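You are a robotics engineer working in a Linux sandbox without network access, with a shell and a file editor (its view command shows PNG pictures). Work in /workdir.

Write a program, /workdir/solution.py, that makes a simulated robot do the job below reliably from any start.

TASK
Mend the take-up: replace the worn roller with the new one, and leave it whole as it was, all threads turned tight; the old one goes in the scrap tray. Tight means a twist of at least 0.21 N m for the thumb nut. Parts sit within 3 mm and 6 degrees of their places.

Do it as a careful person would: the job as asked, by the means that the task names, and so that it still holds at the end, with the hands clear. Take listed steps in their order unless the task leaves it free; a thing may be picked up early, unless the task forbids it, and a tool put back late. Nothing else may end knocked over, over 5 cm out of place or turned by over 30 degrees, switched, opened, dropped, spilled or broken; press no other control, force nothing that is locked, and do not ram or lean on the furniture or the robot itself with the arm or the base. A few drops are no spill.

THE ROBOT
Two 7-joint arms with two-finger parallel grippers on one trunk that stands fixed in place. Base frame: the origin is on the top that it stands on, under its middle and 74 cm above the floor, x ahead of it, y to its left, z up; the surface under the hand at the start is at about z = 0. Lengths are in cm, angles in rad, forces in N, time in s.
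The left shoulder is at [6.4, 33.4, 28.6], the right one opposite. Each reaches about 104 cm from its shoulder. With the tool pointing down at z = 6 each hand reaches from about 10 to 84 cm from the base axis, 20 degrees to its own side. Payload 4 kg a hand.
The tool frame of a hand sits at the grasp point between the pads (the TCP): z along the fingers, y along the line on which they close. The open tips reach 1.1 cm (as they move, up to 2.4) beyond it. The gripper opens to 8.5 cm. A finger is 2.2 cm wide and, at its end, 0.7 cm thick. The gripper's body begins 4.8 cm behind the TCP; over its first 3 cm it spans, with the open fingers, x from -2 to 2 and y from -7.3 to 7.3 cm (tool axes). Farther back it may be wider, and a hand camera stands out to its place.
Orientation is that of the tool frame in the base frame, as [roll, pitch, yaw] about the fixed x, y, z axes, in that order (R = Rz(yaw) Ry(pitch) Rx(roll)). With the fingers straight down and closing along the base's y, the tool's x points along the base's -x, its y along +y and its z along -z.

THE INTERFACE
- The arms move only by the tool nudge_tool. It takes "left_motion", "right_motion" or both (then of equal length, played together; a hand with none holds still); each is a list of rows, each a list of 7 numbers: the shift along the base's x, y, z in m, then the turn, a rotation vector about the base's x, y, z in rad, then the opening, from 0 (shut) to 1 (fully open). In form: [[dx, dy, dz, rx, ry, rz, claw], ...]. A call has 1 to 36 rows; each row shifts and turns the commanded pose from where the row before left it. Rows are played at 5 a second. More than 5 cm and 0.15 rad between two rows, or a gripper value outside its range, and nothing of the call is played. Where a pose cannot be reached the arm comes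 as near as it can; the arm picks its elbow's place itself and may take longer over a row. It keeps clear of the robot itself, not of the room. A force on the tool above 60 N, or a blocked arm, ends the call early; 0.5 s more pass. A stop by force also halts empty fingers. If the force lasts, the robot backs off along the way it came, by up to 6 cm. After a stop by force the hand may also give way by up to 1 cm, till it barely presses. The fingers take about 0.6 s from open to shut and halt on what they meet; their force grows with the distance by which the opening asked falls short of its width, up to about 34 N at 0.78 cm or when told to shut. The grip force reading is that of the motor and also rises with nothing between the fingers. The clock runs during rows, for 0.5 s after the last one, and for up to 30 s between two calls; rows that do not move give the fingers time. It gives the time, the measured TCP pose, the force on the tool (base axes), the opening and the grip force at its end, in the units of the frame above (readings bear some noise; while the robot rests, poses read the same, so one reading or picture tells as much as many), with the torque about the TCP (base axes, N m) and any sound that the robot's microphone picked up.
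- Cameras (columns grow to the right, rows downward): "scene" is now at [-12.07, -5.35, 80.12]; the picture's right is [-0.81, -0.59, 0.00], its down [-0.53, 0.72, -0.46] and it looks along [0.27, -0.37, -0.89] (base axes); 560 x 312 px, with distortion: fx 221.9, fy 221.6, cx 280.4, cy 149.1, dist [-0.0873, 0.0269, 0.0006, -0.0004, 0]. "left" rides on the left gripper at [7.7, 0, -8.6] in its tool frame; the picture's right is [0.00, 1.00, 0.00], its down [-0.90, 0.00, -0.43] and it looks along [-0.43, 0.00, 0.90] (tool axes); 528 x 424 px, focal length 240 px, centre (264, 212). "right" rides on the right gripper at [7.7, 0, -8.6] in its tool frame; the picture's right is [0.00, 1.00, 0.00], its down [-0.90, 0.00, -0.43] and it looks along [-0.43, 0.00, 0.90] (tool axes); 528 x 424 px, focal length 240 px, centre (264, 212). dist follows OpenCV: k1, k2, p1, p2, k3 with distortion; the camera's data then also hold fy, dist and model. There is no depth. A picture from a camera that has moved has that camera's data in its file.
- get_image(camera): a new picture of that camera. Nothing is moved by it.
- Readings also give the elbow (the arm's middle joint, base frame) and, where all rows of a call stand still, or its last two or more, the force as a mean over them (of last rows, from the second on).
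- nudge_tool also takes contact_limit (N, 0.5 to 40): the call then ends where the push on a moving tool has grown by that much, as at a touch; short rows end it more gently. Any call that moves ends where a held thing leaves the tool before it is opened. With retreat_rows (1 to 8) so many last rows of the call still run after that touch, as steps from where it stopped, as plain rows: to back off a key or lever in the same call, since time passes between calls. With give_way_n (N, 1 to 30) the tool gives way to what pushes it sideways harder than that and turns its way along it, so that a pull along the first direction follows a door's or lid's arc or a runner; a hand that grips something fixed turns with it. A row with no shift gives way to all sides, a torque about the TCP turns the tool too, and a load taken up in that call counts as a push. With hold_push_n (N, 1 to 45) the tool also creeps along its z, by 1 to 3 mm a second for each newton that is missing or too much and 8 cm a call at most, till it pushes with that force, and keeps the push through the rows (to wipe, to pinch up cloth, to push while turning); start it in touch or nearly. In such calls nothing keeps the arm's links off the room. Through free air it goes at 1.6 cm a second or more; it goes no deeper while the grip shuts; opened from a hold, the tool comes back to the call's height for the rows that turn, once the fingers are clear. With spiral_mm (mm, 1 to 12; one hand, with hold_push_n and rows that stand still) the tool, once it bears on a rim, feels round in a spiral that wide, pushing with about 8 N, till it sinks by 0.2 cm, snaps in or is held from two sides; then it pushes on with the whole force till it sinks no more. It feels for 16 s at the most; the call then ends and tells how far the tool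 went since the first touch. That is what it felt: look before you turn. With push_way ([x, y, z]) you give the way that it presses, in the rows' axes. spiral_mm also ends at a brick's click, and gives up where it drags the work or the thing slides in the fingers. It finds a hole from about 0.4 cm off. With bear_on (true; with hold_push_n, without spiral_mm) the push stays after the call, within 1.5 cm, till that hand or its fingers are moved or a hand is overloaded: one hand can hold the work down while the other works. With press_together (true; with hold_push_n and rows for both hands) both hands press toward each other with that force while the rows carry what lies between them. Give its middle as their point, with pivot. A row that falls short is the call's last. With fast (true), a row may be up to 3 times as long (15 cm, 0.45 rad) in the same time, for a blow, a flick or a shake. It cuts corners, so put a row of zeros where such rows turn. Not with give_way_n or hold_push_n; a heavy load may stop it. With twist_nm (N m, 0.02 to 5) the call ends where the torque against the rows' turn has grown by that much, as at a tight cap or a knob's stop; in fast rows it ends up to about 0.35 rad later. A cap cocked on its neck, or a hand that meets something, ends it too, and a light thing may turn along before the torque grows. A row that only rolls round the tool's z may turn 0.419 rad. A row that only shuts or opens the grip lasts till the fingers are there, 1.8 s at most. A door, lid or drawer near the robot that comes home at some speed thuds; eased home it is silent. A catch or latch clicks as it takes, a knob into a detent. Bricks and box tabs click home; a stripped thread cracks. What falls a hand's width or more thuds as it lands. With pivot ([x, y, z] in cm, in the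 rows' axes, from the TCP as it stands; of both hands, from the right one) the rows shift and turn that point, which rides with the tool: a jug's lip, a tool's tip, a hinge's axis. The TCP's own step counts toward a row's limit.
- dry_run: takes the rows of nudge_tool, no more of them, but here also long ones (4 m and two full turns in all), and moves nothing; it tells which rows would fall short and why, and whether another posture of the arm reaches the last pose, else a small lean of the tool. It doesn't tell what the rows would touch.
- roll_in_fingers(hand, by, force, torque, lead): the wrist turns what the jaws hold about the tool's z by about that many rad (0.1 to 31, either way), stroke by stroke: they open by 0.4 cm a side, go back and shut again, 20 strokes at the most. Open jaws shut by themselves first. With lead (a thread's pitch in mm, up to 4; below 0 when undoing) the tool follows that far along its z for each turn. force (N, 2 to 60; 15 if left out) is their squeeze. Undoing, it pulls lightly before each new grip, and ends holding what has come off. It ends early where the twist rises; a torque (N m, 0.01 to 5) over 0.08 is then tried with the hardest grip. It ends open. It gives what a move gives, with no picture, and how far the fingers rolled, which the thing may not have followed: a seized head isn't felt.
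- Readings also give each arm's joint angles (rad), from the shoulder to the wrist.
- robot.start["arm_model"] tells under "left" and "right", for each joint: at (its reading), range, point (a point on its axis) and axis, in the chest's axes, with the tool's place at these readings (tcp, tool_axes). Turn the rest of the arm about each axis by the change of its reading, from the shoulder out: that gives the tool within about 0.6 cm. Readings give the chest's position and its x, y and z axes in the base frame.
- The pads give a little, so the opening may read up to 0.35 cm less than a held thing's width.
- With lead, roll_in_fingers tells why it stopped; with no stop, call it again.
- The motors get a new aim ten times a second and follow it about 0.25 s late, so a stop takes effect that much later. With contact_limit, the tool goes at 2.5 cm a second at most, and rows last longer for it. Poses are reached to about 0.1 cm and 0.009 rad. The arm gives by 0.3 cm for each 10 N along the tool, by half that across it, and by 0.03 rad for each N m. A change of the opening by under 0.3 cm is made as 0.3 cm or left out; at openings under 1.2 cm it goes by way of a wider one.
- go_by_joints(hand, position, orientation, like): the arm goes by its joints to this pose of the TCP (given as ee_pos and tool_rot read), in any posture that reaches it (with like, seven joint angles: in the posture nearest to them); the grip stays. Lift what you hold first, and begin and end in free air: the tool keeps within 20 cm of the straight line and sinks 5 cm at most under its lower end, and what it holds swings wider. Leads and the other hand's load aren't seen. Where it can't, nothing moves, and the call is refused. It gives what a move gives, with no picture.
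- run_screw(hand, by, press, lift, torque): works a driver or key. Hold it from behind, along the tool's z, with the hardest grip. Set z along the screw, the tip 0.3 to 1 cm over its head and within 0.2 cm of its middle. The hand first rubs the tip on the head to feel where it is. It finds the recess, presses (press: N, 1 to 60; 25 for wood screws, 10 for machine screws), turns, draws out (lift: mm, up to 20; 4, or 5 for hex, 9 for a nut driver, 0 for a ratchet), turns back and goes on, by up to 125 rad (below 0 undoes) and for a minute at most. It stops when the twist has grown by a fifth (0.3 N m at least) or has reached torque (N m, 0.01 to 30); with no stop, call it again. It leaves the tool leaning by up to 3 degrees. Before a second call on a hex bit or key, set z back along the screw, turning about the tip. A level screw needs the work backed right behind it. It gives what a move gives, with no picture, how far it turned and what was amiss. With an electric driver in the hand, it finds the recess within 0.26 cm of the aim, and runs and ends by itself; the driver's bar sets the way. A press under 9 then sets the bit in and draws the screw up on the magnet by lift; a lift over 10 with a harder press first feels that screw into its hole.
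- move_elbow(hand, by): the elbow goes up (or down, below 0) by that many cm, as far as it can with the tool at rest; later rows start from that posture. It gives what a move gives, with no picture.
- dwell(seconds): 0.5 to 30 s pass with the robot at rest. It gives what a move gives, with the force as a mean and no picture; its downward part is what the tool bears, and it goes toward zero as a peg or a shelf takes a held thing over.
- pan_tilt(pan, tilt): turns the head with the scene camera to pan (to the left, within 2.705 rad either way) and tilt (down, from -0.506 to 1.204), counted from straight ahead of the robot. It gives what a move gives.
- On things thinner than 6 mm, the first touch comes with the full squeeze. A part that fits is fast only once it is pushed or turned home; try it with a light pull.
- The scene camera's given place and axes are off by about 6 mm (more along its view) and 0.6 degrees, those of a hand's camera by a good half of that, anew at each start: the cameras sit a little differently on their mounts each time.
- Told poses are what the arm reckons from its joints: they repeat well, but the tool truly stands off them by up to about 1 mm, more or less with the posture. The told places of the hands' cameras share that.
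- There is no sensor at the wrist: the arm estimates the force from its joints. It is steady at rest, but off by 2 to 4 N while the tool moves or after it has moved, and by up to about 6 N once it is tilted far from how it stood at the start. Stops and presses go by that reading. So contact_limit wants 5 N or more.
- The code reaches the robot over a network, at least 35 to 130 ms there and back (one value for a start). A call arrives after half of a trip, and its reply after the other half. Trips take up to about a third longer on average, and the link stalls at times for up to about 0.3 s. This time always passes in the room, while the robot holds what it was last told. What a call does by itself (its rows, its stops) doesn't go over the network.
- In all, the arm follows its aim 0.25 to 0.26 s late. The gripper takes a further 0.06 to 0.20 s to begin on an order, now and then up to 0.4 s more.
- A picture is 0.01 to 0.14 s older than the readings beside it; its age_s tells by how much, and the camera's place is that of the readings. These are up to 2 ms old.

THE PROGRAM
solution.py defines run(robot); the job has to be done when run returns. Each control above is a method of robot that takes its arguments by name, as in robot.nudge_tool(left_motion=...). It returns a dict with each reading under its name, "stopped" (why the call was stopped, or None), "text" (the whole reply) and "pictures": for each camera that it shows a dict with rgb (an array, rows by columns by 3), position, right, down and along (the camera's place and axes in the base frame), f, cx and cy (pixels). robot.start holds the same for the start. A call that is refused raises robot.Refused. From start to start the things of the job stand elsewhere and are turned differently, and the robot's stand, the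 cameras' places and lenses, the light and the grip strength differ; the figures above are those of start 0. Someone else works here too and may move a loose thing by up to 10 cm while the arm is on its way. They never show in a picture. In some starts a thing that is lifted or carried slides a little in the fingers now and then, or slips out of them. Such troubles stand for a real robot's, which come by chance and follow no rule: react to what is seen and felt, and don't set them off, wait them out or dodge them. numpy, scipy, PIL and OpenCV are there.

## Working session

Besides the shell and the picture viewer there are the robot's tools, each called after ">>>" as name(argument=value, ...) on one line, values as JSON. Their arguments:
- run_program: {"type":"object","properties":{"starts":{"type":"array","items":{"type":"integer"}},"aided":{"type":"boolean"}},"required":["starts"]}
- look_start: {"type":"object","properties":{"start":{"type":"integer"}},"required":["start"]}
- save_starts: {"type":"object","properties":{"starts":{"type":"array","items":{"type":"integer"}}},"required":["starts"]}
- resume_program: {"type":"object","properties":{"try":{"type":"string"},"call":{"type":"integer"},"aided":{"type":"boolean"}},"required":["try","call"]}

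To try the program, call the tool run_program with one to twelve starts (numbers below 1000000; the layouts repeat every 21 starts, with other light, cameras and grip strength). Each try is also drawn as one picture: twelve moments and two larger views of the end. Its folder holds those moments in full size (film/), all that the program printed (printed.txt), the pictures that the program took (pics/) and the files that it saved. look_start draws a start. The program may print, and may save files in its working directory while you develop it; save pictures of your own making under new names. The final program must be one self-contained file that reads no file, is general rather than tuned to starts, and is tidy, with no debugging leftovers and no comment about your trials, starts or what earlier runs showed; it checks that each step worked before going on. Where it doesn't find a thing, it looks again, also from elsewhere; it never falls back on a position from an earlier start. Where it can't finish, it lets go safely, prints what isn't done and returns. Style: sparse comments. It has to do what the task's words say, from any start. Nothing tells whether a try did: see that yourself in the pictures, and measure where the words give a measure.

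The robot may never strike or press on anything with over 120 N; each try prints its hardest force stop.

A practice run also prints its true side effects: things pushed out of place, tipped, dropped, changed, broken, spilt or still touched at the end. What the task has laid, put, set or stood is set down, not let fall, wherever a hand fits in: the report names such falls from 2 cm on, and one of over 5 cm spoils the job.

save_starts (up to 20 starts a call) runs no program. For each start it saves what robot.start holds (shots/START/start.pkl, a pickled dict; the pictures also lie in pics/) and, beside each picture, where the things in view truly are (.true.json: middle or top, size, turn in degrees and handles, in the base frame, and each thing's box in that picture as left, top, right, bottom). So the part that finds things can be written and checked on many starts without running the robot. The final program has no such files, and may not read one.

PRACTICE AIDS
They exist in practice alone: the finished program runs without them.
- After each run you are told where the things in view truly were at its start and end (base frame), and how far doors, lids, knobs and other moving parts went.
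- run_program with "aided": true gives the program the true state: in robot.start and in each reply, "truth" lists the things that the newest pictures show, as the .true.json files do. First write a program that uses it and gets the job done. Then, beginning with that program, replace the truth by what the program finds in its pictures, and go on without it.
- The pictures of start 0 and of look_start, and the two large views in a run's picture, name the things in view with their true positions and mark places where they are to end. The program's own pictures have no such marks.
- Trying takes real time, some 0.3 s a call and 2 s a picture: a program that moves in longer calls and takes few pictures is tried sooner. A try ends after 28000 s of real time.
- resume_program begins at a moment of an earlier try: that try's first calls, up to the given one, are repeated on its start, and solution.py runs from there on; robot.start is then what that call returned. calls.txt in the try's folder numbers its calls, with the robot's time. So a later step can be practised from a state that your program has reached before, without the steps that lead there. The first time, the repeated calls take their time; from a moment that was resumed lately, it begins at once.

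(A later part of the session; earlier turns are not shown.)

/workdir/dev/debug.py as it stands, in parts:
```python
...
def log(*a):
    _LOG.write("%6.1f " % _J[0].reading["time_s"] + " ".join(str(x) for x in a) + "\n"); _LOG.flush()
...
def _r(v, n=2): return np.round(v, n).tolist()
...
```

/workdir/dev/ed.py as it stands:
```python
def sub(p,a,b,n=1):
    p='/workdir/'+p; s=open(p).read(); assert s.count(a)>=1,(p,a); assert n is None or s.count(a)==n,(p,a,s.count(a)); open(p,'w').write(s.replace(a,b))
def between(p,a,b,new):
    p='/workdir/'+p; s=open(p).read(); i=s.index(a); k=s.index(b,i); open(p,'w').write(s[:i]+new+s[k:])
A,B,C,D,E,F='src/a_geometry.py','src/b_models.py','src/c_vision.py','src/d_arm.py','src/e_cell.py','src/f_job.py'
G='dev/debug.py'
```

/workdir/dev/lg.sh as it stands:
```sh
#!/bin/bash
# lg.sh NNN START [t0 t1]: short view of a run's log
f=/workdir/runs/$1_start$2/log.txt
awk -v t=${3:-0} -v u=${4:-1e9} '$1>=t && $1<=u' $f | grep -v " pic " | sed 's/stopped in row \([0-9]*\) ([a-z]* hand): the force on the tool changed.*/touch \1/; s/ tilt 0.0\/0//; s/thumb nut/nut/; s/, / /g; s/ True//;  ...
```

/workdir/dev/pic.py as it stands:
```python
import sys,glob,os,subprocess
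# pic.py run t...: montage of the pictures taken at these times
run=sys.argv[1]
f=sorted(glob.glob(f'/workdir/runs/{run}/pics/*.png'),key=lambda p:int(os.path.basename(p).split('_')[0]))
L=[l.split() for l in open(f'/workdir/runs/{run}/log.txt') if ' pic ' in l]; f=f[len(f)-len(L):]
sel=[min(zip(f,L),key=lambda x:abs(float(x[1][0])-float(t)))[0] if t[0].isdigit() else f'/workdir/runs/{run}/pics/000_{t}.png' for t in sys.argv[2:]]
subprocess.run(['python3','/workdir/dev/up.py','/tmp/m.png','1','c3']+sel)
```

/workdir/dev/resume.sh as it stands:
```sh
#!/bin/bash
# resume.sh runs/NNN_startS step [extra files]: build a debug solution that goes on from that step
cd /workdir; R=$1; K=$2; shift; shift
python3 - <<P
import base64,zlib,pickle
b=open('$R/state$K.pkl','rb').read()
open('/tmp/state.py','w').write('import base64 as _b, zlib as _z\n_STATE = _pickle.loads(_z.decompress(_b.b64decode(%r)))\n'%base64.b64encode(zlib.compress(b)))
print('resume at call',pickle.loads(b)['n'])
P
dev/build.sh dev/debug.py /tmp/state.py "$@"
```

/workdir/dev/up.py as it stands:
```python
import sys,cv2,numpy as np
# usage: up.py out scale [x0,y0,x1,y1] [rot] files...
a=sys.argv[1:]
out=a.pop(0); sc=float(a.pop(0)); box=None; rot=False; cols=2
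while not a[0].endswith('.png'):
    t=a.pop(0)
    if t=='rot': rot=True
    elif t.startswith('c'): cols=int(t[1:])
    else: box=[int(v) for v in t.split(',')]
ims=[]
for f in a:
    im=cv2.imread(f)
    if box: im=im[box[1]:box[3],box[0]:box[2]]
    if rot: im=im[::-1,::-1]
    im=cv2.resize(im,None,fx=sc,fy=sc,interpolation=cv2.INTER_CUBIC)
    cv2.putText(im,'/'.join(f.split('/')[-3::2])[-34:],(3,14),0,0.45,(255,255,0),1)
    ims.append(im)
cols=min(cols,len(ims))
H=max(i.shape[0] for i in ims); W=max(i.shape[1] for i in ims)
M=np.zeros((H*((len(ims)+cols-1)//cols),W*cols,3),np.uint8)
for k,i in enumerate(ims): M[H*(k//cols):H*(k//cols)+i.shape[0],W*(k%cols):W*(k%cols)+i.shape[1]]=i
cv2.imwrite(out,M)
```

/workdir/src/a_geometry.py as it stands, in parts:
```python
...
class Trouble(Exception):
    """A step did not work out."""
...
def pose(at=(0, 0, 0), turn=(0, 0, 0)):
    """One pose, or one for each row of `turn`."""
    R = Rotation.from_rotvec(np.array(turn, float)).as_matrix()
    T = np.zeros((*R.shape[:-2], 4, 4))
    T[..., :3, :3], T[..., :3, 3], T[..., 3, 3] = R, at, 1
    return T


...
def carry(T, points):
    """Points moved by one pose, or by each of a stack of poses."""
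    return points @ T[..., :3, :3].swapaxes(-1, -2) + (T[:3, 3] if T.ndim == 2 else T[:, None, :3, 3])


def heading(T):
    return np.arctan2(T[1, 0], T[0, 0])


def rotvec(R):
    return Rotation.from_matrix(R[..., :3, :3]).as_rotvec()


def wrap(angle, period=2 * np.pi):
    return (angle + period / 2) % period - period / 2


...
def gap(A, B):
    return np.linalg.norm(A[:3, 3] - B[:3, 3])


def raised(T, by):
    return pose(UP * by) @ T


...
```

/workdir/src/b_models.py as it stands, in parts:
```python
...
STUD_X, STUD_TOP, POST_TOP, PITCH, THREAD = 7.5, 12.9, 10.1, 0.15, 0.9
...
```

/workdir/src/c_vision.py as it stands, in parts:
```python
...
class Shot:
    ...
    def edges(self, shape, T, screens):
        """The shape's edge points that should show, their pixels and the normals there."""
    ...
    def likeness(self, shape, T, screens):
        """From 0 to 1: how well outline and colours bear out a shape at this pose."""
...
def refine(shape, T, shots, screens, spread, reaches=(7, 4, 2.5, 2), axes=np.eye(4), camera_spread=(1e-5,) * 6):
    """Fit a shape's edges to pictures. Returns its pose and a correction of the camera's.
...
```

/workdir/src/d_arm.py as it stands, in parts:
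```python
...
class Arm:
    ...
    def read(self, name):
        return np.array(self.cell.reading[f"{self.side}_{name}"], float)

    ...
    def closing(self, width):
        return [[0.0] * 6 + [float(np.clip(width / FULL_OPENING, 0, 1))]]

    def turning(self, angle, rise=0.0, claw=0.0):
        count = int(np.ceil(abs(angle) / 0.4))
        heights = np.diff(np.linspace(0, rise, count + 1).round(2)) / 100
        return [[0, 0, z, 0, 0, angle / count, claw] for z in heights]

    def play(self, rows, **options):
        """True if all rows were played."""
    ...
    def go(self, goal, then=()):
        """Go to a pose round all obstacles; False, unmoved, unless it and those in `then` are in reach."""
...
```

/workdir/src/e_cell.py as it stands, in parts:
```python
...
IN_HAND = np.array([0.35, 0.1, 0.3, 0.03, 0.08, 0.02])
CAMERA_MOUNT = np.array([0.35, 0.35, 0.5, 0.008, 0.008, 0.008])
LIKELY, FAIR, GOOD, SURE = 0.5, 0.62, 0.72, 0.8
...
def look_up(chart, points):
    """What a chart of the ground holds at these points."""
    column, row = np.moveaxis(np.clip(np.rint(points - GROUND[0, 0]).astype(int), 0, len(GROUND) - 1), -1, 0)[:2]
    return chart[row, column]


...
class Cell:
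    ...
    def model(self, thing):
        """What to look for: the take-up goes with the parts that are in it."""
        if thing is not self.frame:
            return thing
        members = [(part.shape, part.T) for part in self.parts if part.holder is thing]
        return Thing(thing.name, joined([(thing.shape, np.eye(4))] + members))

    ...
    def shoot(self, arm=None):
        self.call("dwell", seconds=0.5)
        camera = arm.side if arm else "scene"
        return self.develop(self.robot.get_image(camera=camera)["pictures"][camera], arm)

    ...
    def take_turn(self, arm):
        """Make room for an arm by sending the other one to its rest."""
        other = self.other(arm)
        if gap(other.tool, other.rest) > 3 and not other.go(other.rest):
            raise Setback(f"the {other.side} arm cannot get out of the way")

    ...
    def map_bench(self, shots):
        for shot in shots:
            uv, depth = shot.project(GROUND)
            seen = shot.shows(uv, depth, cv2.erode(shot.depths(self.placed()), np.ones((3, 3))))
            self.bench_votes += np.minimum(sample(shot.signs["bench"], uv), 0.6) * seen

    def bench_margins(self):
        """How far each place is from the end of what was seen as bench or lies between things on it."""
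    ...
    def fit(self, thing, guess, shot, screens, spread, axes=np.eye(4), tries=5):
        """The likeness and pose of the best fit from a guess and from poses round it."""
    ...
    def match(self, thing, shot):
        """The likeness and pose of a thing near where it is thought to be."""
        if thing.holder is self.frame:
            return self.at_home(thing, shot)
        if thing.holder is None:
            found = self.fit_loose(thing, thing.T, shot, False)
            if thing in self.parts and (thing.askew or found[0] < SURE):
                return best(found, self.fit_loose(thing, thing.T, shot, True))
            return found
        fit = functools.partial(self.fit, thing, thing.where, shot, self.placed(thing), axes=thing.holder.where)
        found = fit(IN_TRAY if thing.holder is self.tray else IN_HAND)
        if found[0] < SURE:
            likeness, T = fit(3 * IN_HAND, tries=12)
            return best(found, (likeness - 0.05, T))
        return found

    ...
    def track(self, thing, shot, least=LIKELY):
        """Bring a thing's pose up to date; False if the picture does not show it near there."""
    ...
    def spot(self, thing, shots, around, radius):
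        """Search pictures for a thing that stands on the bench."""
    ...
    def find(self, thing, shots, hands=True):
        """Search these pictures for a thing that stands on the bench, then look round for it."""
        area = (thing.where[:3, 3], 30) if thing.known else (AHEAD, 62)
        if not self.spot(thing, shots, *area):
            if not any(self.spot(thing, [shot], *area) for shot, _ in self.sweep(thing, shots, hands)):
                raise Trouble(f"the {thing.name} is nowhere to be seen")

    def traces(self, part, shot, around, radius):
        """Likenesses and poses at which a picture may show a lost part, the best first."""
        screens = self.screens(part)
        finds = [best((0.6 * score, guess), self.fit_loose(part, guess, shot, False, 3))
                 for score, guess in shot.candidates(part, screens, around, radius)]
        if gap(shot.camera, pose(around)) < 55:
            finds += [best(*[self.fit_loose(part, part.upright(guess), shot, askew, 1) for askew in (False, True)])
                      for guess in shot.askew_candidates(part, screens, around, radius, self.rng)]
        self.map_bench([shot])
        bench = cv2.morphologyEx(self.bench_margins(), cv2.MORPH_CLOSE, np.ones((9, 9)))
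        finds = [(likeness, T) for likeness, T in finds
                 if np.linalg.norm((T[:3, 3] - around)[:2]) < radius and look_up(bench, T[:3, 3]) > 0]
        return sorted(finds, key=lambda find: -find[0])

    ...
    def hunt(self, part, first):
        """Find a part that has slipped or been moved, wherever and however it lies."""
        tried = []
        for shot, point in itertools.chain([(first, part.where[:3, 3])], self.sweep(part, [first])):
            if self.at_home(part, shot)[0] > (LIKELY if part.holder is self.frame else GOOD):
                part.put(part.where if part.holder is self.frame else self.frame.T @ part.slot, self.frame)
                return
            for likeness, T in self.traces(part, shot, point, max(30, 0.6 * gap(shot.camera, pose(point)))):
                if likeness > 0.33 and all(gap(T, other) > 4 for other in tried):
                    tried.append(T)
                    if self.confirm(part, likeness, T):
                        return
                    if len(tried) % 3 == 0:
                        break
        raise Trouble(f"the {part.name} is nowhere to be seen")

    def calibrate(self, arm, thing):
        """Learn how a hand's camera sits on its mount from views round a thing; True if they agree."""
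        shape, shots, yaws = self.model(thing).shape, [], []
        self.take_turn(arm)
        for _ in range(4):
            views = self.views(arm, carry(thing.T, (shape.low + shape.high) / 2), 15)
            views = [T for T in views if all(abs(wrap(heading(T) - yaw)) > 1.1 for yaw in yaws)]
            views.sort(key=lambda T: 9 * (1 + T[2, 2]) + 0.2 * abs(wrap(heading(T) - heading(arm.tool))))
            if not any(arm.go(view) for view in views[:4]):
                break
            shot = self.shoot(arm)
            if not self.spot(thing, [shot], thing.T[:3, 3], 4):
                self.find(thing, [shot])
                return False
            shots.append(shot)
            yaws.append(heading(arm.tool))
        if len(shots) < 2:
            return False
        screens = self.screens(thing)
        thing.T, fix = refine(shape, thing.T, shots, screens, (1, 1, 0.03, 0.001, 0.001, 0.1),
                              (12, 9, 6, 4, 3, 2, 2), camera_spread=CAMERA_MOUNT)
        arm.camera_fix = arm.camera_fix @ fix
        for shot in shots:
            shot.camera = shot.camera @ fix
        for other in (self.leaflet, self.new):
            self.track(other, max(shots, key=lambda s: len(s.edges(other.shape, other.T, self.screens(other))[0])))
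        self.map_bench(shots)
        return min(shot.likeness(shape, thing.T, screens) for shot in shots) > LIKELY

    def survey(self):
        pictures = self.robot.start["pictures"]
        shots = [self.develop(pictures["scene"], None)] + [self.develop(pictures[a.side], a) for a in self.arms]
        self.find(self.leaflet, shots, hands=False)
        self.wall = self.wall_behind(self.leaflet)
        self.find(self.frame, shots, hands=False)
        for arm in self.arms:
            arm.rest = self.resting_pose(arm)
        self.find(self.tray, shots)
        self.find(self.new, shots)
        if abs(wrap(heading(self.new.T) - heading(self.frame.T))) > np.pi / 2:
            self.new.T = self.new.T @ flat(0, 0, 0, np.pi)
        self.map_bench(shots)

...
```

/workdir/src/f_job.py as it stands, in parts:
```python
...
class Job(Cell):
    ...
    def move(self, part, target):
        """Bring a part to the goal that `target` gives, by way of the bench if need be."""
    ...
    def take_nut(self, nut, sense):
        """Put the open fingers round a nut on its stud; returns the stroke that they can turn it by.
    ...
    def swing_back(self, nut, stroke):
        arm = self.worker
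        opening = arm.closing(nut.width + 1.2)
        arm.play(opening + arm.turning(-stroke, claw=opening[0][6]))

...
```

>>> run_program(starts=[21,22,29,36,37,38,39,40,41,44], aided=true)

```text
start 21: the program ran to its end; ended at 1141 s after 612 calls; force stops 0; side effects: none; picture: runs/033_start21/film.png
truly, at the start (base frame, cm): take-up frame middle [11.8, -16.6, 6.5], turned -62.0 degrees; new roller middle [35.6, -47.1, 2.1], turned -80.0 degrees; steel roller middle [11.8, -16.6, 7.9], turned -62.0 degrees; bridge bar middle [11.8, -16.6, 10.7], turned -62.0 degrees; thumb nut middle [8.3, -10.0, 12.4], turned -62.0 degrees; thumb nut middle [15.2, -23.3, 12.4], turned -62.0 degrees; worn roller middle [11.8, -16.6, 3.7], turned -62.0 degrees; scrap tray top [47.2, -39.0, 0.4], turned -45.0 degrees; take-up leaflet middle [46.7, -7.3, 13.3], turned -41.0 degrees; scrap tray middle [47.2, -39.0, 1.4], turned -45.0 degrees
truly, at the end (base frame, cm): take-up frame middle [11.8, -16.7, 6.5], turned -62.0 degrees; new roller middle [11.8, -16.6, 3.7], turned -62.0 degrees; steel roller middle [11.8, -16.6, 7.9], turned -62.0 degrees; bridge bar middle [11.8, -16.7, 10.7], turned -63.0 degrees; thumb nut middle [8.3, -10.0, 12.4], turned 42.0 degrees; thumb nut middle [15.3, -23.3, 12.4], turned 3.0 degrees; worn roller middle [47.0, -38.8, 2.5], turned -45.0 degrees; scrap tray top [47.2, -39.0, 0.4], turned -45.0 degrees; take-up leaflet middle [46.7, -7.3, 13.3], turned -41.0 degrees
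614 Trying again: the new roller slipped out of the fingers.
724 Trying again: the bridge bar slipped out of the fingers.
1136 The take-up is mended.

start 22: the program ran to its end; ended at 1127 s after 589 calls; force stops 0; side effects: none; picture: runs/033_start22/film.png
truly, at the start (base frame, cm): take-up frame middle [8.8, -15.3, 6.5], turned -60.0 degrees; new roller middle [32.7, -40.2, 2.1], turned -53.0 degrees; steel roller middle [8.8, -15.3, 7.9], turned -60.0 degrees; bridge bar middle [8.8, -15.3, 10.7], turned -60.0 degrees; thumb nut middle [5.1, -8.7, 12.4], turned -60.0 degrees; thumb nut middle [12.6, -21.8, 12.4], turned -60.0 degrees; worn roller middle [8.8, -15.3, 3.7], turned -60.0 degrees; scrap tray top [47.2, -39.0, 0.4], turned -45.0 degrees; take-up leaflet middle [36.6, -3.3, 13.3], turned -47.0 degrees; scrap tray middle [47.2, -39.0, 1.4], turned -45.0 degrees; metal zip coil middle [78.5, 29.0, 9.4], turned -135.0 degrees
truly, at the end (base frame, cm): take-up frame middle [8.9, -15.3, 6.5], turned -61.0 degrees; new roller middle [8.9, -15.2, 3.7], turned -61.0 degrees; steel roller middle [8.9, -15.3, 7.9], turned -61.0 degrees; bridge bar middle [8.8, -15.3, 10.7], turned -61.0 degrees; thumb nut middle [5.2, -8.7, 12.4], turned 48.0 degrees; thumb nut middle [12.6, -21.8, 12.4], turned -121.0 degrees; worn roller middle [47.3, -39.1, 2.5], turned 135.0 degrees; scrap tray top [47.2, -39.0, 0.4], turned -45.0 degrees; take-up leaflet middle [36.6, -3.3, 13.3], turned -47.0 degrees; scrap tray middle [47.2, -39.0, 1.4], turned -45.0 degrees
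574 Trying again: the new roller slipped out of the fingers.
616 Trying again: it does not show how the new roller sits in the fingers.
1121 The take-up is mended.

start 29: the program ran to its end; ended at 951 s after 463 calls; force stops 0; side effects: none; picture: runs/033_start29/film.png
truly, at the start (base frame, cm): take-up frame middle [14.5, 6.1, 6.5], turned -72.0 degrees; new roller middle [4.9, -13.9, 2.1], turned -109.0 degrees; steel roller middle [14.5, 6.1, 7.9], turned -72.0 degrees; bridge bar middle [14.5, 6.1, 10.7], turned -72.0 degrees; thumb nut middle [12.2, 13.2, 12.4], turned -72.0 degrees; thumb nut middle [16.8, -1.0, 12.4], turned -72.0 degrees; worn roller middle [14.5, 6.1, 3.7], turned -72.0 degrees; scrap tray top [25.8, -31.0, 0.4], turned -90.0 degrees; take-up leaflet middle [52.1, -0.7, 13.3], turned -89.0 degrees
truly, at the end (base frame, cm): take-up frame middle [14.6, 6.1, 6.5], turned -72.0 degrees; new roller middle [14.5, 6.1, 3.7], turned -72.0 degrees; steel roller middle [14.6, 6.1, 7.9], turned -71.0 degrees; bridge bar middle [14.6, 6.1, 10.7], turned -72.0 degrees; thumb nut middle [12.2, 13.2, 12.4], turned 37.0 degrees; thumb nut middle [16.9, -1.0, 12.4], turned -58.0 degrees; worn roller middle [25.9, -31.0, 2.5], turned -90.0 degrees; scrap tray top [25.8, -31.0, 0.4], turned -90.0 degrees; scrap tray middle [25.8, -31.0, 1.4], turned -90.0 degrees; take-up leaflet middle [52.1, -0.7, 13.3], turned -89.0 degrees
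944 The take-up is mended.

start 36: the program ran to its end; ended at 1099 s after 561 calls; force stops 0; side effects: none; picture: runs/033_start36/film.png
truly, at the start (base frame, cm): take-up frame middle [11.4, -18.8, 6.5], turned -49.0 degrees; new roller middle [20.9, -50.2, 2.1], turned -65.0 degrees; steel roller middle [11.4, -18.8, 7.9], turned -49.0 degrees; bridge bar middle [11.4, -18.8, 10.7], turned -49.0 degrees; thumb nut middle [6.6, -13.1, 12.4], turned -49.0 degrees; thumb nut middle [16.3, -24.5, 12.4], turned -49.0 degrees; scrap tray top [47.2, -39.0, 0.4], turned -45.0 degrees; take-up leaflet middle [51.1, -14.2, 13.3], turned -50.0 degrees; scrap tray middle [47.2, -39.0, 1.4], turned -45.0 degrees
truly, at the end (base frame, cm): take-up frame middle [11.5, -18.8, 6.5], turned -50.0 degrees; new roller middle [11.5, -18.9, 3.7], turned -50.0 degrees; steel roller middle [11.4, -18.8, 7.9], turned -50.0 degrees; bridge bar middle [11.5, -18.9, 10.7], turned -50.0 degrees; thumb nut middle [6.6, -13.1, 12.4], turned 52.0 degrees; thumb nut middle [16.3, -24.5, 12.4], turned 134.0 degrees; worn roller middle [47.2, -39.0, 2.5], turned -45.0 degrees; scrap tray top [47.2, -39.0, 0.4], turned -45.0 degrees; take-up leaflet middle [51.1, -14.2, 13.3], turned -50.0 degrees; scrap tray middle [47.2, -39.0, 1.4], turned -45.0 degrees
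1094 The take-up is mended.

start 37: the program ran to its end; ended at 1026 s after 486 calls; force stops 0; side effects: none; picture: runs/033_start37/film.png
truly, at the start (base frame, cm): take-up frame middle [14.3, -21.4, 6.5], turned -46.0 degrees; new roller middle [30.3, -48.4, 2.1], turned -37.0 degrees; steel roller middle [14.3, -21.4, 7.9], turned -46.0 degrees; bridge bar middle [14.3, -21.4, 10.7], turned -46.0 degrees; thumb nut middle [9.1, -16.0, 12.4], turned -46.0 degrees; thumb nut middle [19.6, -26.7, 12.4], turned -46.0 degrees; scrap tray top [47.2, -39.0, 0.4], turned -45.0 degrees; take-up leaflet middle [34.7, -2.6, 13.3], turned -44.0 degrees; scrap tray middle [47.2, -39.0, 1.4], turned -45.0 degrees
truly, at the end (base frame, cm): take-up frame middle [14.3, -21.4, 6.5], turned -46.0 degrees; new roller middle [14.3, -21.4, 3.7], turned -46.0 degrees; steel roller middle [14.3, -21.4, 7.9], turned -46.0 degrees; bridge bar middle [14.3, -21.4, 10.7], turned -46.0 degrees; thumb nut middle [9.1, -16.0, 12.4], turned -26.0 degrees; thumb nut middle [19.5, -26.7, 12.4], turned 130.0 degrees; worn roller middle [47.2, -39.0, 2.5], turned -45.0 degrees; scrap tray top [47.2, -39.0, 0.4], turned -45.0 degrees; take-up leaflet middle [34.7, -2.6, 13.3], turned -44.0 degrees
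1021 The take-up is mended.

start 38: the program ran to its end; ended at 1229 s after 601 calls; force stops 0; side effects: none; picture: runs/033_start38/film.png
truly, at the start (base frame, cm): take-up frame middle [9.1, -16.8, 6.5], turned -48.0 degrees; new roller middle [20.0, -48.1, 2.1], turned -78.0 degrees; steel roller middle [9.1, -16.8, 7.9], turned -48.0 degrees; bridge bar middle [9.1, -16.8, 10.7], turned -48.0 degrees; thumb nut middle [4.1, -11.2, 12.4], turned -48.0 degrees; thumb nut middle [14.1, -22.4, 12.4], turned -48.0 degrees; scrap tray top [47.2, -39.0, 0.4], turned -45.0 degrees; take-up leaflet middle [47.4, -5.1, 13.3], turned -48.0 degrees; scrap tray middle [47.2, -39.0, 1.4], turned -45.0 degrees
truly, at the end (base frame, cm): take-up frame middle [9.1, -16.8, 6.5], turned -49.0 degrees; new roller middle [9.1, -16.9, 3.7], turned -49.0 degrees; steel roller middle [9.1, -16.8, 7.9], turned -49.0 degrees; bridge bar middle [9.1, -16.9, 10.7], turned -49.0 degrees; thumb nut middle [4.1, -11.2, 12.4], turned 67.0 degrees; thumb nut middle [14.0, -22.4, 12.4], turned -170.0 degrees; worn roller middle [47.2, -39.1, 2.5], turned -45.0 degrees; scrap tray top [47.2, -39.0, 0.4], turned -45.0 degrees; take-up leaflet middle [47.4, -5.1, 13.3], turned -48.0 degrees; scrap tray middle [47.2, -39.0, 1.4], turned -45.0 degrees
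596 Trying again: the new roller slipped out of the fingers.
678 Trying again: the new roller slipped out of the fingers.
1223 The take-up is mended.

start 39: the program ran to its end; ended at 1049 s after 518 calls; force stops 0; side effects: none; picture: runs/033_start39/film.png
truly, at the start (base frame, cm): take-up frame middle [13.0, -19.5, 6.5], turned -34.0 degrees; new roller middle [25.4, -37.5, 2.1], turned -24.0 degrees; steel roller middle [13.0, -19.5, 7.9], turned -34.0 degrees; bridge bar middle [13.0, -19.5, 10.7], turned -34.0 degrees; thumb nut middle [6.8, -15.3, 12.4], turned -34.0 degrees; thumb nut middle [19.3, -23.7, 12.4], turned -34.0 degrees; scrap tray top [47.2, -39.0, 0.4], turned -45.0 degrees; take-up leaflet middle [51.0, -12.1, 13.3], turned -50.0 degrees; scrap tray middle [47.2, -39.0, 1.4], turned -45.0 degrees
truly, at the end (base frame, cm): take-up frame middle [13.0, -19.5, 6.5], turned -34.0 degrees; new roller middle [13.1, -19.4, 3.7], turned -34.0 degrees; steel roller middle [13.1, -19.4, 7.9], turned -34.0 degrees; bridge bar middle [13.1, -19.6, 10.7], turned -34.0 degrees; thumb nut middle [6.8, -15.3, 12.4], turned 63.0 degrees; thumb nut middle [19.3, -23.7, 12.4], turned -18.0 degrees; worn roller middle [47.2, -39.0, 2.5], turned -45.0 degrees; scrap tray top [47.2, -39.0, 0.4], turned -45.0 degrees; take-up leaflet middle [51.0, -12.1, 13.3], turned -50.0 degrees
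93 Trying again: the left arm cannot get at the first thumb nut.
623 Trying again: it does not show how the bridge bar sits in the fingers.
1045 The take-up is mended.

start 40: the program ran to its end; ended at 954 s after 513 calls; force stops 0; side effects: none; picture: runs/033_start40/film.png
truly, at the start (base frame, cm): take-up frame middle [14.5, 13.8, 6.5], turned -75.0 degrees; new roller middle [3.0, -13.9, 2.1], turned -78.0 degrees; steel roller middle [14.5, 13.8, 7.9], turned -75.0 degrees; bridge bar middle [14.5, 13.8, 10.7], turned -75.0 degrees; thumb nut middle [12.5, 21.1, 12.4], turned -75.0 degrees; thumb nut middle [16.4, 6.6, 12.4], turned -75.0 degrees; worn roller middle [14.5, 13.8, 3.7], turned -75.0 degrees; scrap tray top [25.8, -31.0, 0.4], turned -90.0 degrees; take-up leaflet middle [49.3, -1.0, 13.3], turned -87.0 degrees
truly, at the end (base frame, cm): take-up frame middle [14.5, 13.9, 6.5], turned -76.0 degrees; new roller middle [14.5, 13.9, 3.7], turned -76.0 degrees; steel roller middle [14.6, 13.9, 7.9], turned -76.0 degrees; bridge bar middle [14.6, 13.9, 10.7], turned -76.0 degrees; thumb nut middle [12.7, 21.1, 12.4], turned -45.0 degrees; thumb nut middle [16.4, 6.6, 12.4], turned -63.0 degrees; worn roller middle [25.9, -31.0, 2.5], turned 90.0 degrees; scrap tray top [25.8, -31.0, 0.4], turned -90.0 degrees; take-up leaflet middle [49.3, -1.0, 13.3], turned -87.0 degrees; scrap tray middle [25.8, -31.0, 1.4], turned -90.0 degrees
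949 The take-up is mended.

start 41: the program ran to its end; ended at 1011 s after 491 calls; force stops 0; side effects: none; picture: runs/033_start41/film.png
truly, at the start (base frame, cm): take-up frame middle [12.8, -18.5, 6.5], turned -35.0 degrees; new roller middle [21.6, -40.7, 2.1], turned -54.0 degrees; steel roller middle [12.8, -18.5, 7.9], turned -35.0 degrees; bridge bar middle [12.8, -18.5, 10.7], turned -35.0 degrees; thumb nut middle [6.6, -14.2, 12.4], turned -35.0 degrees; thumb nut middle [19.0, -22.8, 12.4], turned -35.0 degrees; scrap tray top [47.2, -39.0, 0.4], turned -45.0 degrees; take-up leaflet middle [48.9, -7.2, 13.3], turned -46.0 degrees; scrap tray middle [47.2, -39.0, 1.4], turned -45.0 degrees
truly, at the end (base frame, cm): take-up frame middle [12.8, -18.4, 6.5], turned -35.0 degrees; new roller middle [12.9, -18.5, 3.7], turned -35.0 degrees; steel roller middle [12.8, -18.4, 7.9], turned -35.0 degrees; bridge bar middle [12.8, -18.4, 10.7], turned -36.0 degrees; thumb nut middle [6.7, -14.1, 12.4], turned 73.0 degrees; thumb nut middle [19.0, -22.7, 12.4], turned -15.0 degrees; worn roller middle [47.2, -39.0, 2.5], turned -45.0 degrees; scrap tray top [47.2, -39.0, 0.4], turned -45.0 degrees; take-up leaflet middle [48.9, -7.2, 13.3], turned -46.0 degrees; scrap tray middle [47.2, -39.0, 1.4], turned -45.0 degrees
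55 Trying again: there is no clear view of the take-up.
490 Trying again: the worn roller is not where it was.
1005 The take-up is mended.

start 44: the program ran to its end; ended at 922 s after 413 calls; force stops 0; side effects: none; picture: runs/033_start44/film.png
truly, at the start (base frame, cm): take-up frame middle [14.4, -8.2, 6.5], turned -74.0 degrees; new roller middle [2.3, -46.4, 2.1], turned -102.0 degrees; steel roller middle [14.4, -8.2, 7.9], turned -74.0 degrees; bridge bar middle [14.4, -8.2, 10.7], turned -74.0 degrees; thumb nut middle [12.3, -1.0, 12.4], turned -74.0 degrees; thumb nut middle [16.5, -15.4, 12.4], turned -74.0 degrees; worn roller middle [14.4, -8.2, 3.7], turned -74.0 degrees; scrap tray top [25.8, -51.0, 0.4], turned -90.0 degrees; take-up leaflet middle [49.6, -18.9, 13.3], turned -84.0 degrees; scrap tray middle [25.8, -51.0, 1.4], turned -90.0 degrees
truly, at the end (base frame, cm): take-up frame middle [14.3, -8.2, 6.5], turned -73.0 degrees; new roller middle [-3.9, -44.7, 2.1], turned -98.0 degrees; steel roller middle [29.9, -26.0, 2.1], turned 0.0 degrees; bridge bar middle [28.1, 1.7, 0.6], turned -62.0 degrees; thumb nut middle [30.0, 10.0, 1.1], turned 11.0 degrees; thumb nut middle [30.0, -17.9, 1.1], turned -101.0 degrees; worn roller middle [25.6, -51.1, 2.5], turned -90.0 degrees; scrap tray top [25.7, -51.1, 0.4], turned -90.0 degrees; take-up leaflet middle [49.6, -18.9, 13.3], turned -84.0 degrees; scrap tray middle [25.7, -51.1, 1.4], turned -90.0 degrees
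381 Trying again: the bridge bar slipped out of the fingers.
512 Trying again: the worn roller sits badly in the fingers.
550 Trying again: the worn roller slipped out of the fingers.
621 Trying again: the new roller is not where it was.
912 Stopped: the new roller is nowhere to be seen. Not done: put in the new roller; put in the steel roller; put in the bridge bar; screw the second thumb nut on tight; screw the first thumb nut on tight.
```

```bash
cd /workdir && dev/lg.sh 033 44 600 720 | cut -c1-150; echo; dev/lg.sh 033 44 505 513 | cut -c1-170; echo; dev/lg.sh 033 22 600 640 | cut -c1-170; echo; dev/lg.sh 033 39 85 100 | cut -c1-200;  dev/lg.sh 033 39 610 640 | cut -c1-170; echo; dev/lg.sh 033 41 0 70 | cut -c1-170; grep -h calibrated runs/033_start*/log.txt | sed 's/, / /g' | cut -c8-140
```

```text
 602.0  lower [0.01 -0.12 -0.02] [2.3 -2.0 6.2]
 606.7  track scrap tray L0.98 at [25.7 -51.1 -0.0] err [0.03 -0.05 -0.0] yaw 0.2 
 606.7  track worn roller L0.90 at [25.7 -51.1 2.5] err [0.1 -0.05 -0.02] yaw 0.3 tilt 0.1/0 rel [0.0 0.02 2.48]
 606.7 STEP 7 put in the new roller call 292
 606.7 PLAN call 292 new roller right tilt 25.0 to [28.0 -34.0 2.1] None 
 619.2  track new roller False L0.00 at [2.4 -46.4 2.1] err [6.28 -1.69 0.01] yaw -4.4 
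 620.6 TROUBLE call 300 the new roller is not where it was
 620.6 PRINT Trying again: the new roller is not where it was.
 621.6  track new roller False L0.00 at [2.4 -46.4 2.1] err [6.28 -1.69 0.01] yaw -4.4 
 621.6  traces ['0.88 [-4.0 -45.0 2.0] 1.0' '0.88 [-4.0 -45.0 2.0] 1.0' '0.88 [-4.0 -45.0 2.0] 1.0']
 631.6  traces ['0.29 [-3.0 -46.0 6.0] 0.3' '0.23 [-3.0 -46.0 5.0] 0.7']
 638.7  traces ['0.15 [-3.0 -47.0 6.0] 0.1']
 646.1  traces ['0.24 [-3.0 -46.0 7.0] 0.3' '0.20 [27.0 -45.0 2.0] 1.0']
 655.5  traces ['0.49 [-3.0 -45.0 2.0] 1.0' '0.32 [-1.0 -40.0 6.0] 0.6' '0.29 [-2.0 -44.0 5.0] 0.6']
 663.9  traces ['0.35 [1.0 -33.0 2.0] 1.0' '0.20 [47.0 -1.0 2.0] 1.0' '0.20 [45.0 -24.0 2.0] 1.0']
 672.3  traces ['0.08 [1.0 -38.0 2.0] 1.0' '0.07 [1.0 -37.0 2.0] 1.0' '0.07 [-0.0 -37.0 2.0] 1.0']
 678.6  traces ['0.20 [2.0 36.0 2.0] 1.0']
 684.0  traces []
 690.8  traces ['0.91 [-3.0 -45.0 2.0] 1.0' '0.26 [-0.0 -34.0 2.0] 1.0' '0.20 [11.0 -2.0 2.0] 1.0']
 696.0  traces ['0.20 [17.0 -32.0 2.0] 1.0']
 717.8  traces ['0.22 [24.0 -26.0 8.0] 0.2' '0.21 [29.0 -26.0 2.0] 1.0' '0.20 [31.0 -35.0 2.0] 1.0']

 512.4  track worn roller L0.80 at [26.0 -51.1 6.9] err [0.08 -0.12 -0.14] yaw -0.2 tilt 2.9/3 rel [-0.02 0.06 1.6]
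 512.4  track scrap tray L0.98 at [25.9 -51.0 -0.0] err [0.07 -0.05 -0.0] yaw -0.1 
 512.4 TROUBLE call 234 the worn roller sits badly in the fingers
 512.4 PRINT Trying again: the worn roller sits badly in the fingers.

 601.6  track new roller L0.61 at [28.3 -34.3 2.1] err [0.09 -0.17 -0.69] yaw 0.5 tilt 0.0/90 
 609.2  lift 3.8 35.3
 616.5  track new roller False L0.61 at [8.9 -15.2 16.5] err [0.11 -0.2 -0.55] yaw -0.5 tilt 0.1/94 rel [0.05 0.0 1.67]
 616.5 TROUBLE call 308 it does not show how the new roller sits in the fingers
 616.5 PRINT Trying again: it does not show how the new roller sits in the fingers.
 622.3  track new roller L0.63 at [21.9 -9.9 5.3] err [0.1 -0.05 0.06] yaw -0.1 tilt 4.7/94 rel [-0.02 -0.02 1.05]
 624.7 call 314 touch 7
 626.8  lower [0.02 0.01 0.32] [-2.7 -1.4 -1.3]
 631.1  track new roller L0.86 at [21.9 -9.9 2.1] err [0.04 0.06 0.01] yaw 0.2 tilt 0.0/90 
 631.1 PLAN call 318 new roller left tilt 0.0 to [8.9 -15.2 3.7] take-up 
 635.1  track new roller L0.89 at [22.0 -9.9 2.1] err [0.07 0.07 0.01] yaw 0.2 tilt 0.0/90 
 639.1  track new roller L0.93 at [21.9 -10.0 2.1] err [0.04 0.05 0.01] yaw 0.2 tilt 0.0/90 

  92.9 dry hort: row 4 5 6 (row 4: the arm would meet the other arm; short by 6.9 cm and 0.0 rad; another posture of the arm re
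  92.9  go left False [19.0 -24.0 22.0] off 38.19 elbow [20.0 15.0 64.0]
  92.9 TROUBLE call 45 the left arm cannot get at the first nut
  92.9 PRINT Trying again: the left arm cannot get at the first nut.
  94.2  track take-up L0.77 at [13.0 -19.7 -0.0] err [0.03 -0.24 -0.0] yaw 0.6 
  94.2  track first nut L0.85 at [19.3 -23.9 12.4] err [-0.01 -0.17 0.0] yaw 0.6 rel [-7.5 0.0 12.4]
  99.7  track take-up L0.77 at [13.1 -19.6 -0.0] err [0.08 -0.1 -0.0] yaw 0.5 
  99.7  track first nut L0.84 at [19.3 -23.7 12.4] err [0.04 -0.04 -0.0] yaw 0.5 rel [-7.5 0.0 12.4]
 612.8  lift 3.01 44.7
 623.2  track bridge bar False L0.54 at [13.1 -19.5 15.0] err [-3.7 2.41 0.0] yaw 0.7 tilt 0.1/0 rel [-0.01 0.0 2.03]
 623.2 TROUBLE call 312 it does not show how the bridge bar sits in the fingers
 623.2 PRINT Trying again: it does not show how the bridge bar sits in the fingers.
 632.6  track bridge bar False L0.51 at [28.0 -12.1 3.1] err [3.84 -2.18 0.03] yaw 0.7 tilt 0.3/0 rel [-0.01 0.0 2.03]
 634.5 call 318 touch 10
 637.0  lower [0.04 0.04 0.03] [-1.0 -0.3 -2.7]

   0.0 STEP 0 find the things call 0
   0.0  spot leaflet L0.99 at [49.6 -6.8 -0.0] err [0.72 0.43 -0.0] yaw -0.2  
   0.0  spot take-up L0.80 at [12.8 -17.8 -0.0] err [0.03 0.66 -0.0] yaw 0.4  
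   0.0  spot scrap tray L0.88 at [47.3 -38.3 -0.0] err [0.13 0.73 -0.0] yaw -0.3  
   0.0  spot new roller L0.94 at [21.9 -40.5 2.1] err [0.26 0.25 0.01] yaw 0.0  
   0.0 STEP 1 take a close look at them call 0
  37.3  spot take-up L0.86 at [12.3 -18.6 -0.0] err [-0.52 -0.09 -0.0] yaw 0.5  
  42.4  spot take-up L0.87 at [12.7 -19.1 -0.0] err [-0.11 -0.6 -0.0] yaw 0.5  
  47.5  spot take-up L0.88 at [13.3 -18.9 -0.0] err [0.52 -0.37 -0.0] yaw 0.5  
  55.1  spot take-up L0.79 at [13.4 -18.2 -0.0] err [0.59 0.31 -0.0] yaw 0.5  
  55.1  track leaflet L0.98 at [49.5 -7.2 -0.0] err [0.58 -0.0 -0.0] yaw 0.0 
  55.1  track new roller L0.69 at [21.6 -41.6 2.6] err [-0.02 -0.9 0.53] yaw -0.7 tilt 4.5/0 
  55.1 calibrated False left [0.09 -0.2 0.35] [-0.9 -0.84 0.44] at [13.1 -18.3 0.0] err [0.29 0.22 0.0] yaw 0.2 tilt 0.1/0
  55.1 TROUBLE call 18 there is no clear view of the take-up
  55.1 PRINT Trying again: there is no clear view of the take-up.
  59.9  spot take-up L0.82 at [12.9 -18.1 -0.0] err [0.15 0.39 -0.0] yaw -0.1  
  64.9  spot take-up L0.86 at [13.3 -18.4 -0.0] err [0.45 0.13 -0.0] yaw -0.2  
  70.0  spot take-up L0.86 at [13.1 -18.8 -0.0] err [0.27 -0.28 -0.0] yaw -0.2  
calibrated True left [-0.19 -0.07 0.26] [-0.67 0.17 0.38] at [11.7 -16.6 0.0] err [-0.08 0.03 0.0] yaw -0.4 tilt 0.0/0
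calibrated True right [0.17 0.21 0.05] [0.29 -0.35 -0.02] at [47.1 -39.0 -0.0] err [-0.14 -0.01 -0.0] yaw -0.1 tilt 0.0/0
calibrated True left [0.01 0.05 -0.4] [-0.09 -0.26 -0.23] at [8.8 -15.2 -0.0] err [0.04 0.11 -0.0] yaw -0.3 tilt 0.0/0
calibrated True right [-0.09 -0.16 -0.69] [0.32 0.01 -0.01] at [47.1 -38.9 -0.0] err [-0.08 0.06 -0.0] yaw -0.1 tilt 0.0/0
calibrated True right [0.14 -0.16 -0.09] [0.1 0.16 -0.0] at [14.6 6.2 0.0] err [0.14 0.06 0.0] yaw 0.1 tilt 0.0/0
calibrated True left [-0.46 0.22 -0.04] [0.22 -0.1 -0.26] at [25.8 -31.0 -0.0] err [0.04 -0.02 -0.0] yaw 0.3 tilt 0.0/0
calibrated True left [-0.01 -0.22 -0.01] [-0.3 0.03 0.02] at [11.5 -18.8 0.0] err [0.08 -0.0 0.0] yaw -0.3 tilt 0.1/0
calibrated True right [0.25 -0.06 -0.26] [0.04 0.04 -0.15] at [47.2 -39.0 -0.0] err [-0.05 -0.03 -0.0] yaw 0.0 tilt 0.0/0
calibrated True left [0.25 0.19 -0.08] [0.02 -0.2 0.17] at [14.4 -21.4 0.0] err [0.05 0.01 0.0] yaw 0.3 tilt 0.0/0
calibrated True right [0.3 0.11 0.28] [-0.35 0.19 -0.2] at [47.3 -39.0 0.0] err [0.13 0.03 0.0] yaw 0.1 tilt 0.0/0
calibrated True left [-0.04 0.09 0.1] [-0.03 0.14 -0.24] at [9.1 -17.0 0.0] err [-0.0 -0.16 0.0] yaw -0.1 tilt 0.0/0
calibrated True right [0.12 0.31 0.37] [0.22 0.36 0.12] at [47.3 -39.1 0.0] err [0.13 -0.07 0.0] yaw -0.4 tilt 0.0/0
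calibrated True left [-0.15 -0.31 0.53] [-0.11 0.16 -0.31] at [13.1 -19.5 0.0] err [0.1 -0.05 0.0] yaw 0.6 tilt 0.0/0
calibrated True right [0.11 0.05 -0.21] [0.06 0.05 -0.06] at [47.3 -39.1 -0.0] err [0.13 -0.06 -0.0] yaw 0.4 tilt 0.0/0
calibrated True right [-0.14 0.15 -0.11] [-0.07 0.25 -0.35] at [14.4 13.9 -0.0] err [-0.1 0.12 -0.0] yaw 0.4 tilt 0.0/0
calibrated True left [0.0 0.29 -0.16] [0.42 -0.14 0.06] at [25.7 -30.8 -0.0] err [-0.1 0.15 -0.0] yaw -0.2 tilt 0.0/0
calibrated False left [0.09 -0.2 0.35] [-0.9 -0.84 0.44] at [13.1 -18.3 0.0] err [0.29 0.22 0.0] yaw 0.2 tilt 0.1/0
calibrated True left [0.1 0.08 0.67] [-0.51 -0.12 0.26] at [12.9 -18.5 0.0] err [0.07 0.01 0.0] yaw 0.3 tilt 0.0/0
calibrated True right [-0.15 0.08 0.17] [0.54 -0.0 0.07] at [47.3 -38.9 0.0] err [0.06 0.08 0.0] yaw -0.3 tilt 0.0/0
calibrated True left [-0.12 -0.37 -0.27] [-0.11 -0.15 -0.27] at [14.5 -8.3 -0.0] err [0.1 -0.06 -0.0] yaw 0.2 tilt 0.0/0
calibrated True right [0.1 -0.02 -0.21] [0.13 0.27 0.09] at [25.9 -51.1 -0.0] err [0.1 -0.05 -0.0] yaw -0.1 tilt 0.0/0
```

```bash
cd /workdir && for s in 21 22 29 36 37 38 39 40 41; do awk '/STEP 1[01]/{on=1; printf "\n%s ", FILENAME} on&&/twist/{printf "%s(%s)", $3,$4} on&&/idle/{printf "/%s ", $3} on&&/ yaw L/{printf "y%s ", $4}' runs/033_start$s/log.txt | sed 's/runs.033_//; s/.log.txt//'; done; python3 dev/pic.py 033_start44 622 633 645
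```

```text
start21 0.52(40.0)/0.49 0.58(40.0)/0.25 y16 0.39(40.0)/0.37 y15 0.5(40.0)/0.44 y15 
start21 0.45(40.0)/0.34 0.48(40.0)/0.29 0.48(40.0)/0.32 0.55(40.0)/0.35 y7 0.59(40.0)/0.46 y22 0.55(40.0)/0.46 y22 0.55(40.0)/0.36 y22 
start22 0.05(36.0)/0.02 0.2(36.0)/-0.03 y21 0.35(36.0)/0.1 y21 0.13(36.0)/-0.04 y20 
start22 0.1(36.0)/0.1 0.05(35.0)/0.04 0.04(36.0)/-0.06 0.1(36.0)/0.02 y13 0.27(36.0)/0.1 y-11 0.33(35.0)/0.01 y-15 0.24(36.0)/-0.05 y-14 
start29 0.1(34.0)/0.08 0.37(33.0)/-0.11 y18 0.19(34.0)/-0.04 y21 0.0(34.0)/-0.17 y17 
start29 0.15(33.0)/-0.05 0.35(34.0)/0.19 y15 0.56(34.0)/-0.02 y15 0.49(34.0)/0.09 y15 
start36 -0.05(41.0)/0.02 0.44(41.0)/0.0 y14 0.43(42.0)/0.13 y13 0.32(42.0)/0.03 y12 
start36 0.03(41.0)/-0.04 -0.12(42.0)/0.06 -0.05(42.0)/0.03 0.03(42.0)/-0.05 y-18 0.08(42.0)/-0.1 y2 0.13(42.0)/0.06 y2 0.27(42.0)/0.0 y5 
start37 -0.03(40.0)/0.02 0.5(39.0)/0.07 y22 0.54(40.0)/0.16 y22 0.53(38.0)/0.08 y21 
start37 0.04(40.0)/0.08 0.31(40.0)/-0.02 y-2 0.32(40.0)/0.1 y-5 0.3(40.0)/0.04 y-6 
start38 -0.11(30.0)/-0.15 0.25(31.0)/-0.2 y-16 0.14(31.0)/-0.05 y-18 0.09(31.0)/-0.18 y-21 
start38 -0.19(31.0)/-0.11 -0.16(31.0)/-0.1 -0.08(31.0)/-0.11 0.1(31.0)/-0.22 y-8 0.17(30.0)/-0.24 y15 0.05(31.0)/-0.17 y13 0.13(31.0)/-0.22 y14 
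start39 0.05(45.0)/-0.03 0.51(45.0)/0.04 y8 0.47(45.0)/0.02 y7 0.42(44.0)/0.0 y7 
start39 -0.06(45.0)/-0.03 0.58(45.0)/-0.14 y15 0.66(45.0)/-0.01 y15 0.73(45.0)/0.04 y18 
start40 0.04(32.0)/0.1 -0.06(32.0)/0.06 -0.05(31.0)/0.01 -0.1(32.0)/0.02 y21 0.53(32.0)/0.03 y-13 0.66(32.0)/-0.04 y-13 0.66(32.0)/0.06 y-14 
start40 -0.02(32.0)/-0.1 0.43(32.0)/-0.06 y16 0.33(31.0)/0.01 y14 0.48(32.0)/-0.01 y13 
start41 0.02(40.0)/0.14 0.55(40.0)/-0.02 y18 0.55(40.0)/0.03 y17 0.52(39.0)/0.09 y17 
start41 0.14(40.0)/-0.03 0.35(40.0)/0.04 y19 0.39(40.0)/-0.02 y22 0.48(40.0)/0.09 y21 
```

View /tmp/m.png

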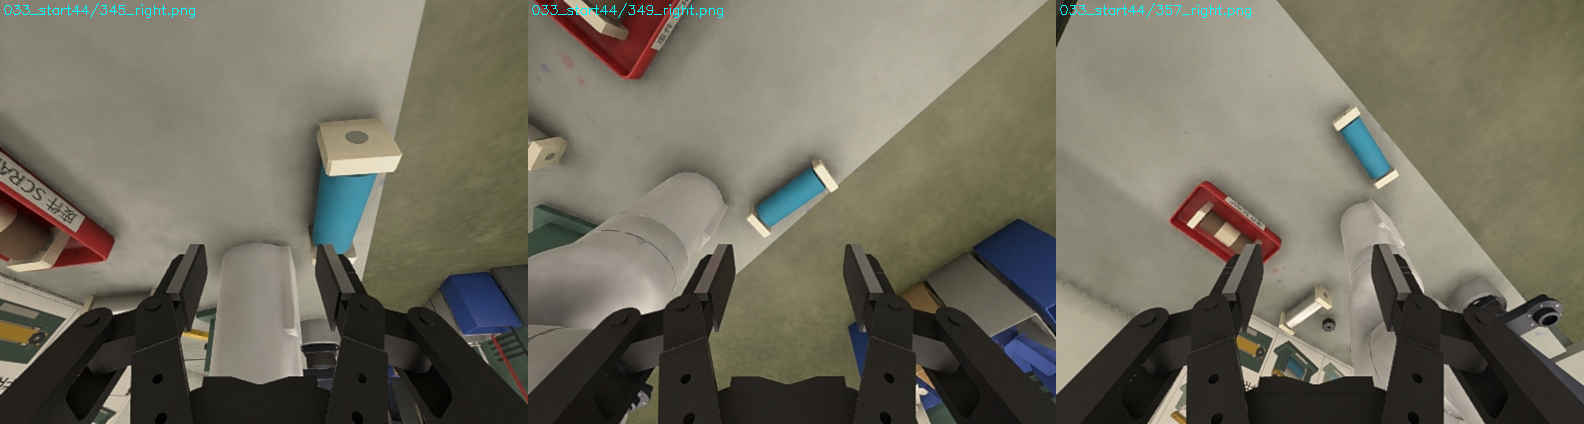

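```bash
cd /workdir && python3 - <<'EOF'
exec(open('dev/ed.py').read())
between(E,'        bench = cv2.morphologyEx(self.bench_margins()','        return sorted(finds','''        bench = cv2.dilate(self.bench_margins(), np.ones((int(part.size) + 5,) * 2))
        finds = [(likeness - 0.15 * (look_up(bench, T[:3, 3]) == 0), T) for likeness, T in finds
                 if np.linalg.norm((T[:3, 3] - around)[:2]) < radius]
''')
sub(E,"if likeness > 0.33 and all(gap(T, other) > 4 for other in tried):","if likeness > 0.33 + 0.25 * sum(gap(T, other) < 4 for other in tried):")
sub(E,"likeness, T = fit(3 * IN_HAND, tries=12)","likeness, T = fit(np.r_[0.15 * thing.size, 3 * IN_HAND[1:]], tries=16)")
between(E,'        shape, shots, yaws = self.model(thing).shape','    def survey','''        shape, shots, yaws, places = self.model(thing).shape, [], [], []
        self.take_turn(arm)
        for _ in range(4):
            views = self.views(arm, carry(thing.T, (shape.low + shape.high) / 2), 15)
            views = [T for T in views if all(abs(wrap(heading(T) - yaw)) > 1.1 for yaw in yaws)]
            views.sort(key=lambda T: 9 * (1 + T[2, 2]) + 0.2 * abs(wrap(heading(T) - heading(arm.tool))))
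            if not any(arm.go(view) for view in views[:4]):
                break
            shots.append(self.shoot(arm))
            if not self.spot(thing, shots[-1:], thing.T[:3, 3], 4):
                self.find(thing, shots[-1:])
                return False
            yaws.append(heading(arm.tool))
            places.append(thing.T[:3, 3])
        if len(shots) < 2:
            return False
        screens, guess = self.screens(thing), pose(np.mean(places, 0), rotvec(thing.T))
        T, fix = refine(shape, guess, shots, screens, (1, 1, 0.03, 0.001, 0.001, 0.1),
                        (12, 9, 9, 6, 6, 4, 3, 2, 2), camera_spread=CAMERA_MOUNT)
        for shot in shots:
            shot.camera = shot.camera @ fix
        if min(shot.likeness(shape, T, screens) for shot in shots) < FAIR:
            return False
        thing.T, arm.camera_fix = T, arm.camera_fix @ fix
        for other in (self.leaflet, self.new):
            self.track(other, max(shots, key=lambda s: len(s.edges(other.shape, other.T, self.screens(other))[0])))
        self.map_bench(shots)
        return True

''')
EOF
cat > /tmp/x.py <<'EOF'

def _screw(self, nut):
    self.move(nut, self.in_frame)
    arm, stroke = self.worker, self.take_nut(nut, -1)
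    tests = [0.15, 0.2, 0.25, 0.3, 0.35, 0.4, 0.5, 0.6, 0.7, 0.8, 0.3, 0.4, 0.5]
    k = 0
    for i in range(60):
        out = nut.T[2, 3] - nut.seat[2, 3]
        rise = float(np.clip(out + PITCH * stroke / (2 * np.pi), 0, THREAD) - out)
        start = arm.tool
        arm.play(arm.closing(0)); t0 = arm.read("wrist_torque")[2]
        lim = [0.1, 0.15, 0.2, 0.25][i % 4] if out > 0.3 else 0.3 if out > 0.001 else tests[k]
        ok = arm.play(arm.turning(stroke, rise, claw=0), twist_nm=lim)
        done = wrap(heading(arm.tool) - heading(start) + 1.5) - 1.5
        log("TW", round(out, 2), lim, ok, round(np.degrees(done)), _r(t0), _r(arm.read("wrist_torque")[2]), (self.reading["stopped"] or "")[:120])
        nut.T = raised(nut.T, rise * done / stroke)
        self.swing_back(nut, done)
        k += out <= 0.001 or (not ok and out < 0.2)
        if k >= len(tests): break
        if not ok and out < 0.2: nut.T = raised(nut.T, nut.seat[2, 3] - nut.T[2, 3])
    raise Trouble("test over")
Job.screw_on = _screw
EOF
dev/resume.sh runs/033_start38 11 /tmp/x.py
```

```text
resume at call 483
```

>>> resume_program(try="runs/033_start38", call=483, aided=true)

```text
start 38: the program ran to its end; ended at 1294 s after 178 calls; force stops 0; side effects: none; picture: runs/034_start38/film.png
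truly, at the start (base frame, cm): take-up frame middle [9.1, -16.8, 6.5], turned -48.0 degrees; new roller middle [20.0, -48.1, 2.1], turned -78.0 degrees; steel roller middle [9.1, -16.8, 7.9], turned -48.0 degrees; bridge bar middle [9.1, -16.8, 10.7], turned -48.0 degrees; thumb nut middle [4.1, -11.2, 12.4], turned -48.0 degrees; thumb nut middle [14.1, -22.4, 12.4], turned -48.0 degrees; scrap tray top [47.2, -39.0, 0.4], turned -45.0 degrees; take-up leaflet middle [47.4, -5.1, 13.3], turned -48.0 degrees; scrap tray middle [47.2, -39.0, 1.4], turned -45.0 degrees
truly, at the end (base frame, cm): take-up frame middle [9.1, -16.8, 6.5], turned -48.0 degrees; new roller middle [9.1, -16.8, 3.7], turned -48.0 degrees; steel roller middle [9.2, -16.8, 7.9], turned -48.0 degrees; bridge bar middle [9.2, -16.9, 10.7], turned -48.0 degrees; thumb nut middle [4.1, -11.2, 12.4], turned 67.0 degrees; thumb nut middle [14.1, -22.4, 12.4], turned -159.0 degrees; worn roller middle [47.2, -39.1, 2.5], turned -45.0 degrees; scrap tray top [47.2, -39.0, 0.4], turned -45.0 degrees; take-up leaflet middle [47.4, -5.1, 13.3], turned -48.0 degrees; scrap tray middle [47.2, -39.0, 1.4], turned -45.0 degrees
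1285 Stopped: test over. Not done: screw the first thumb nut on tight.
```

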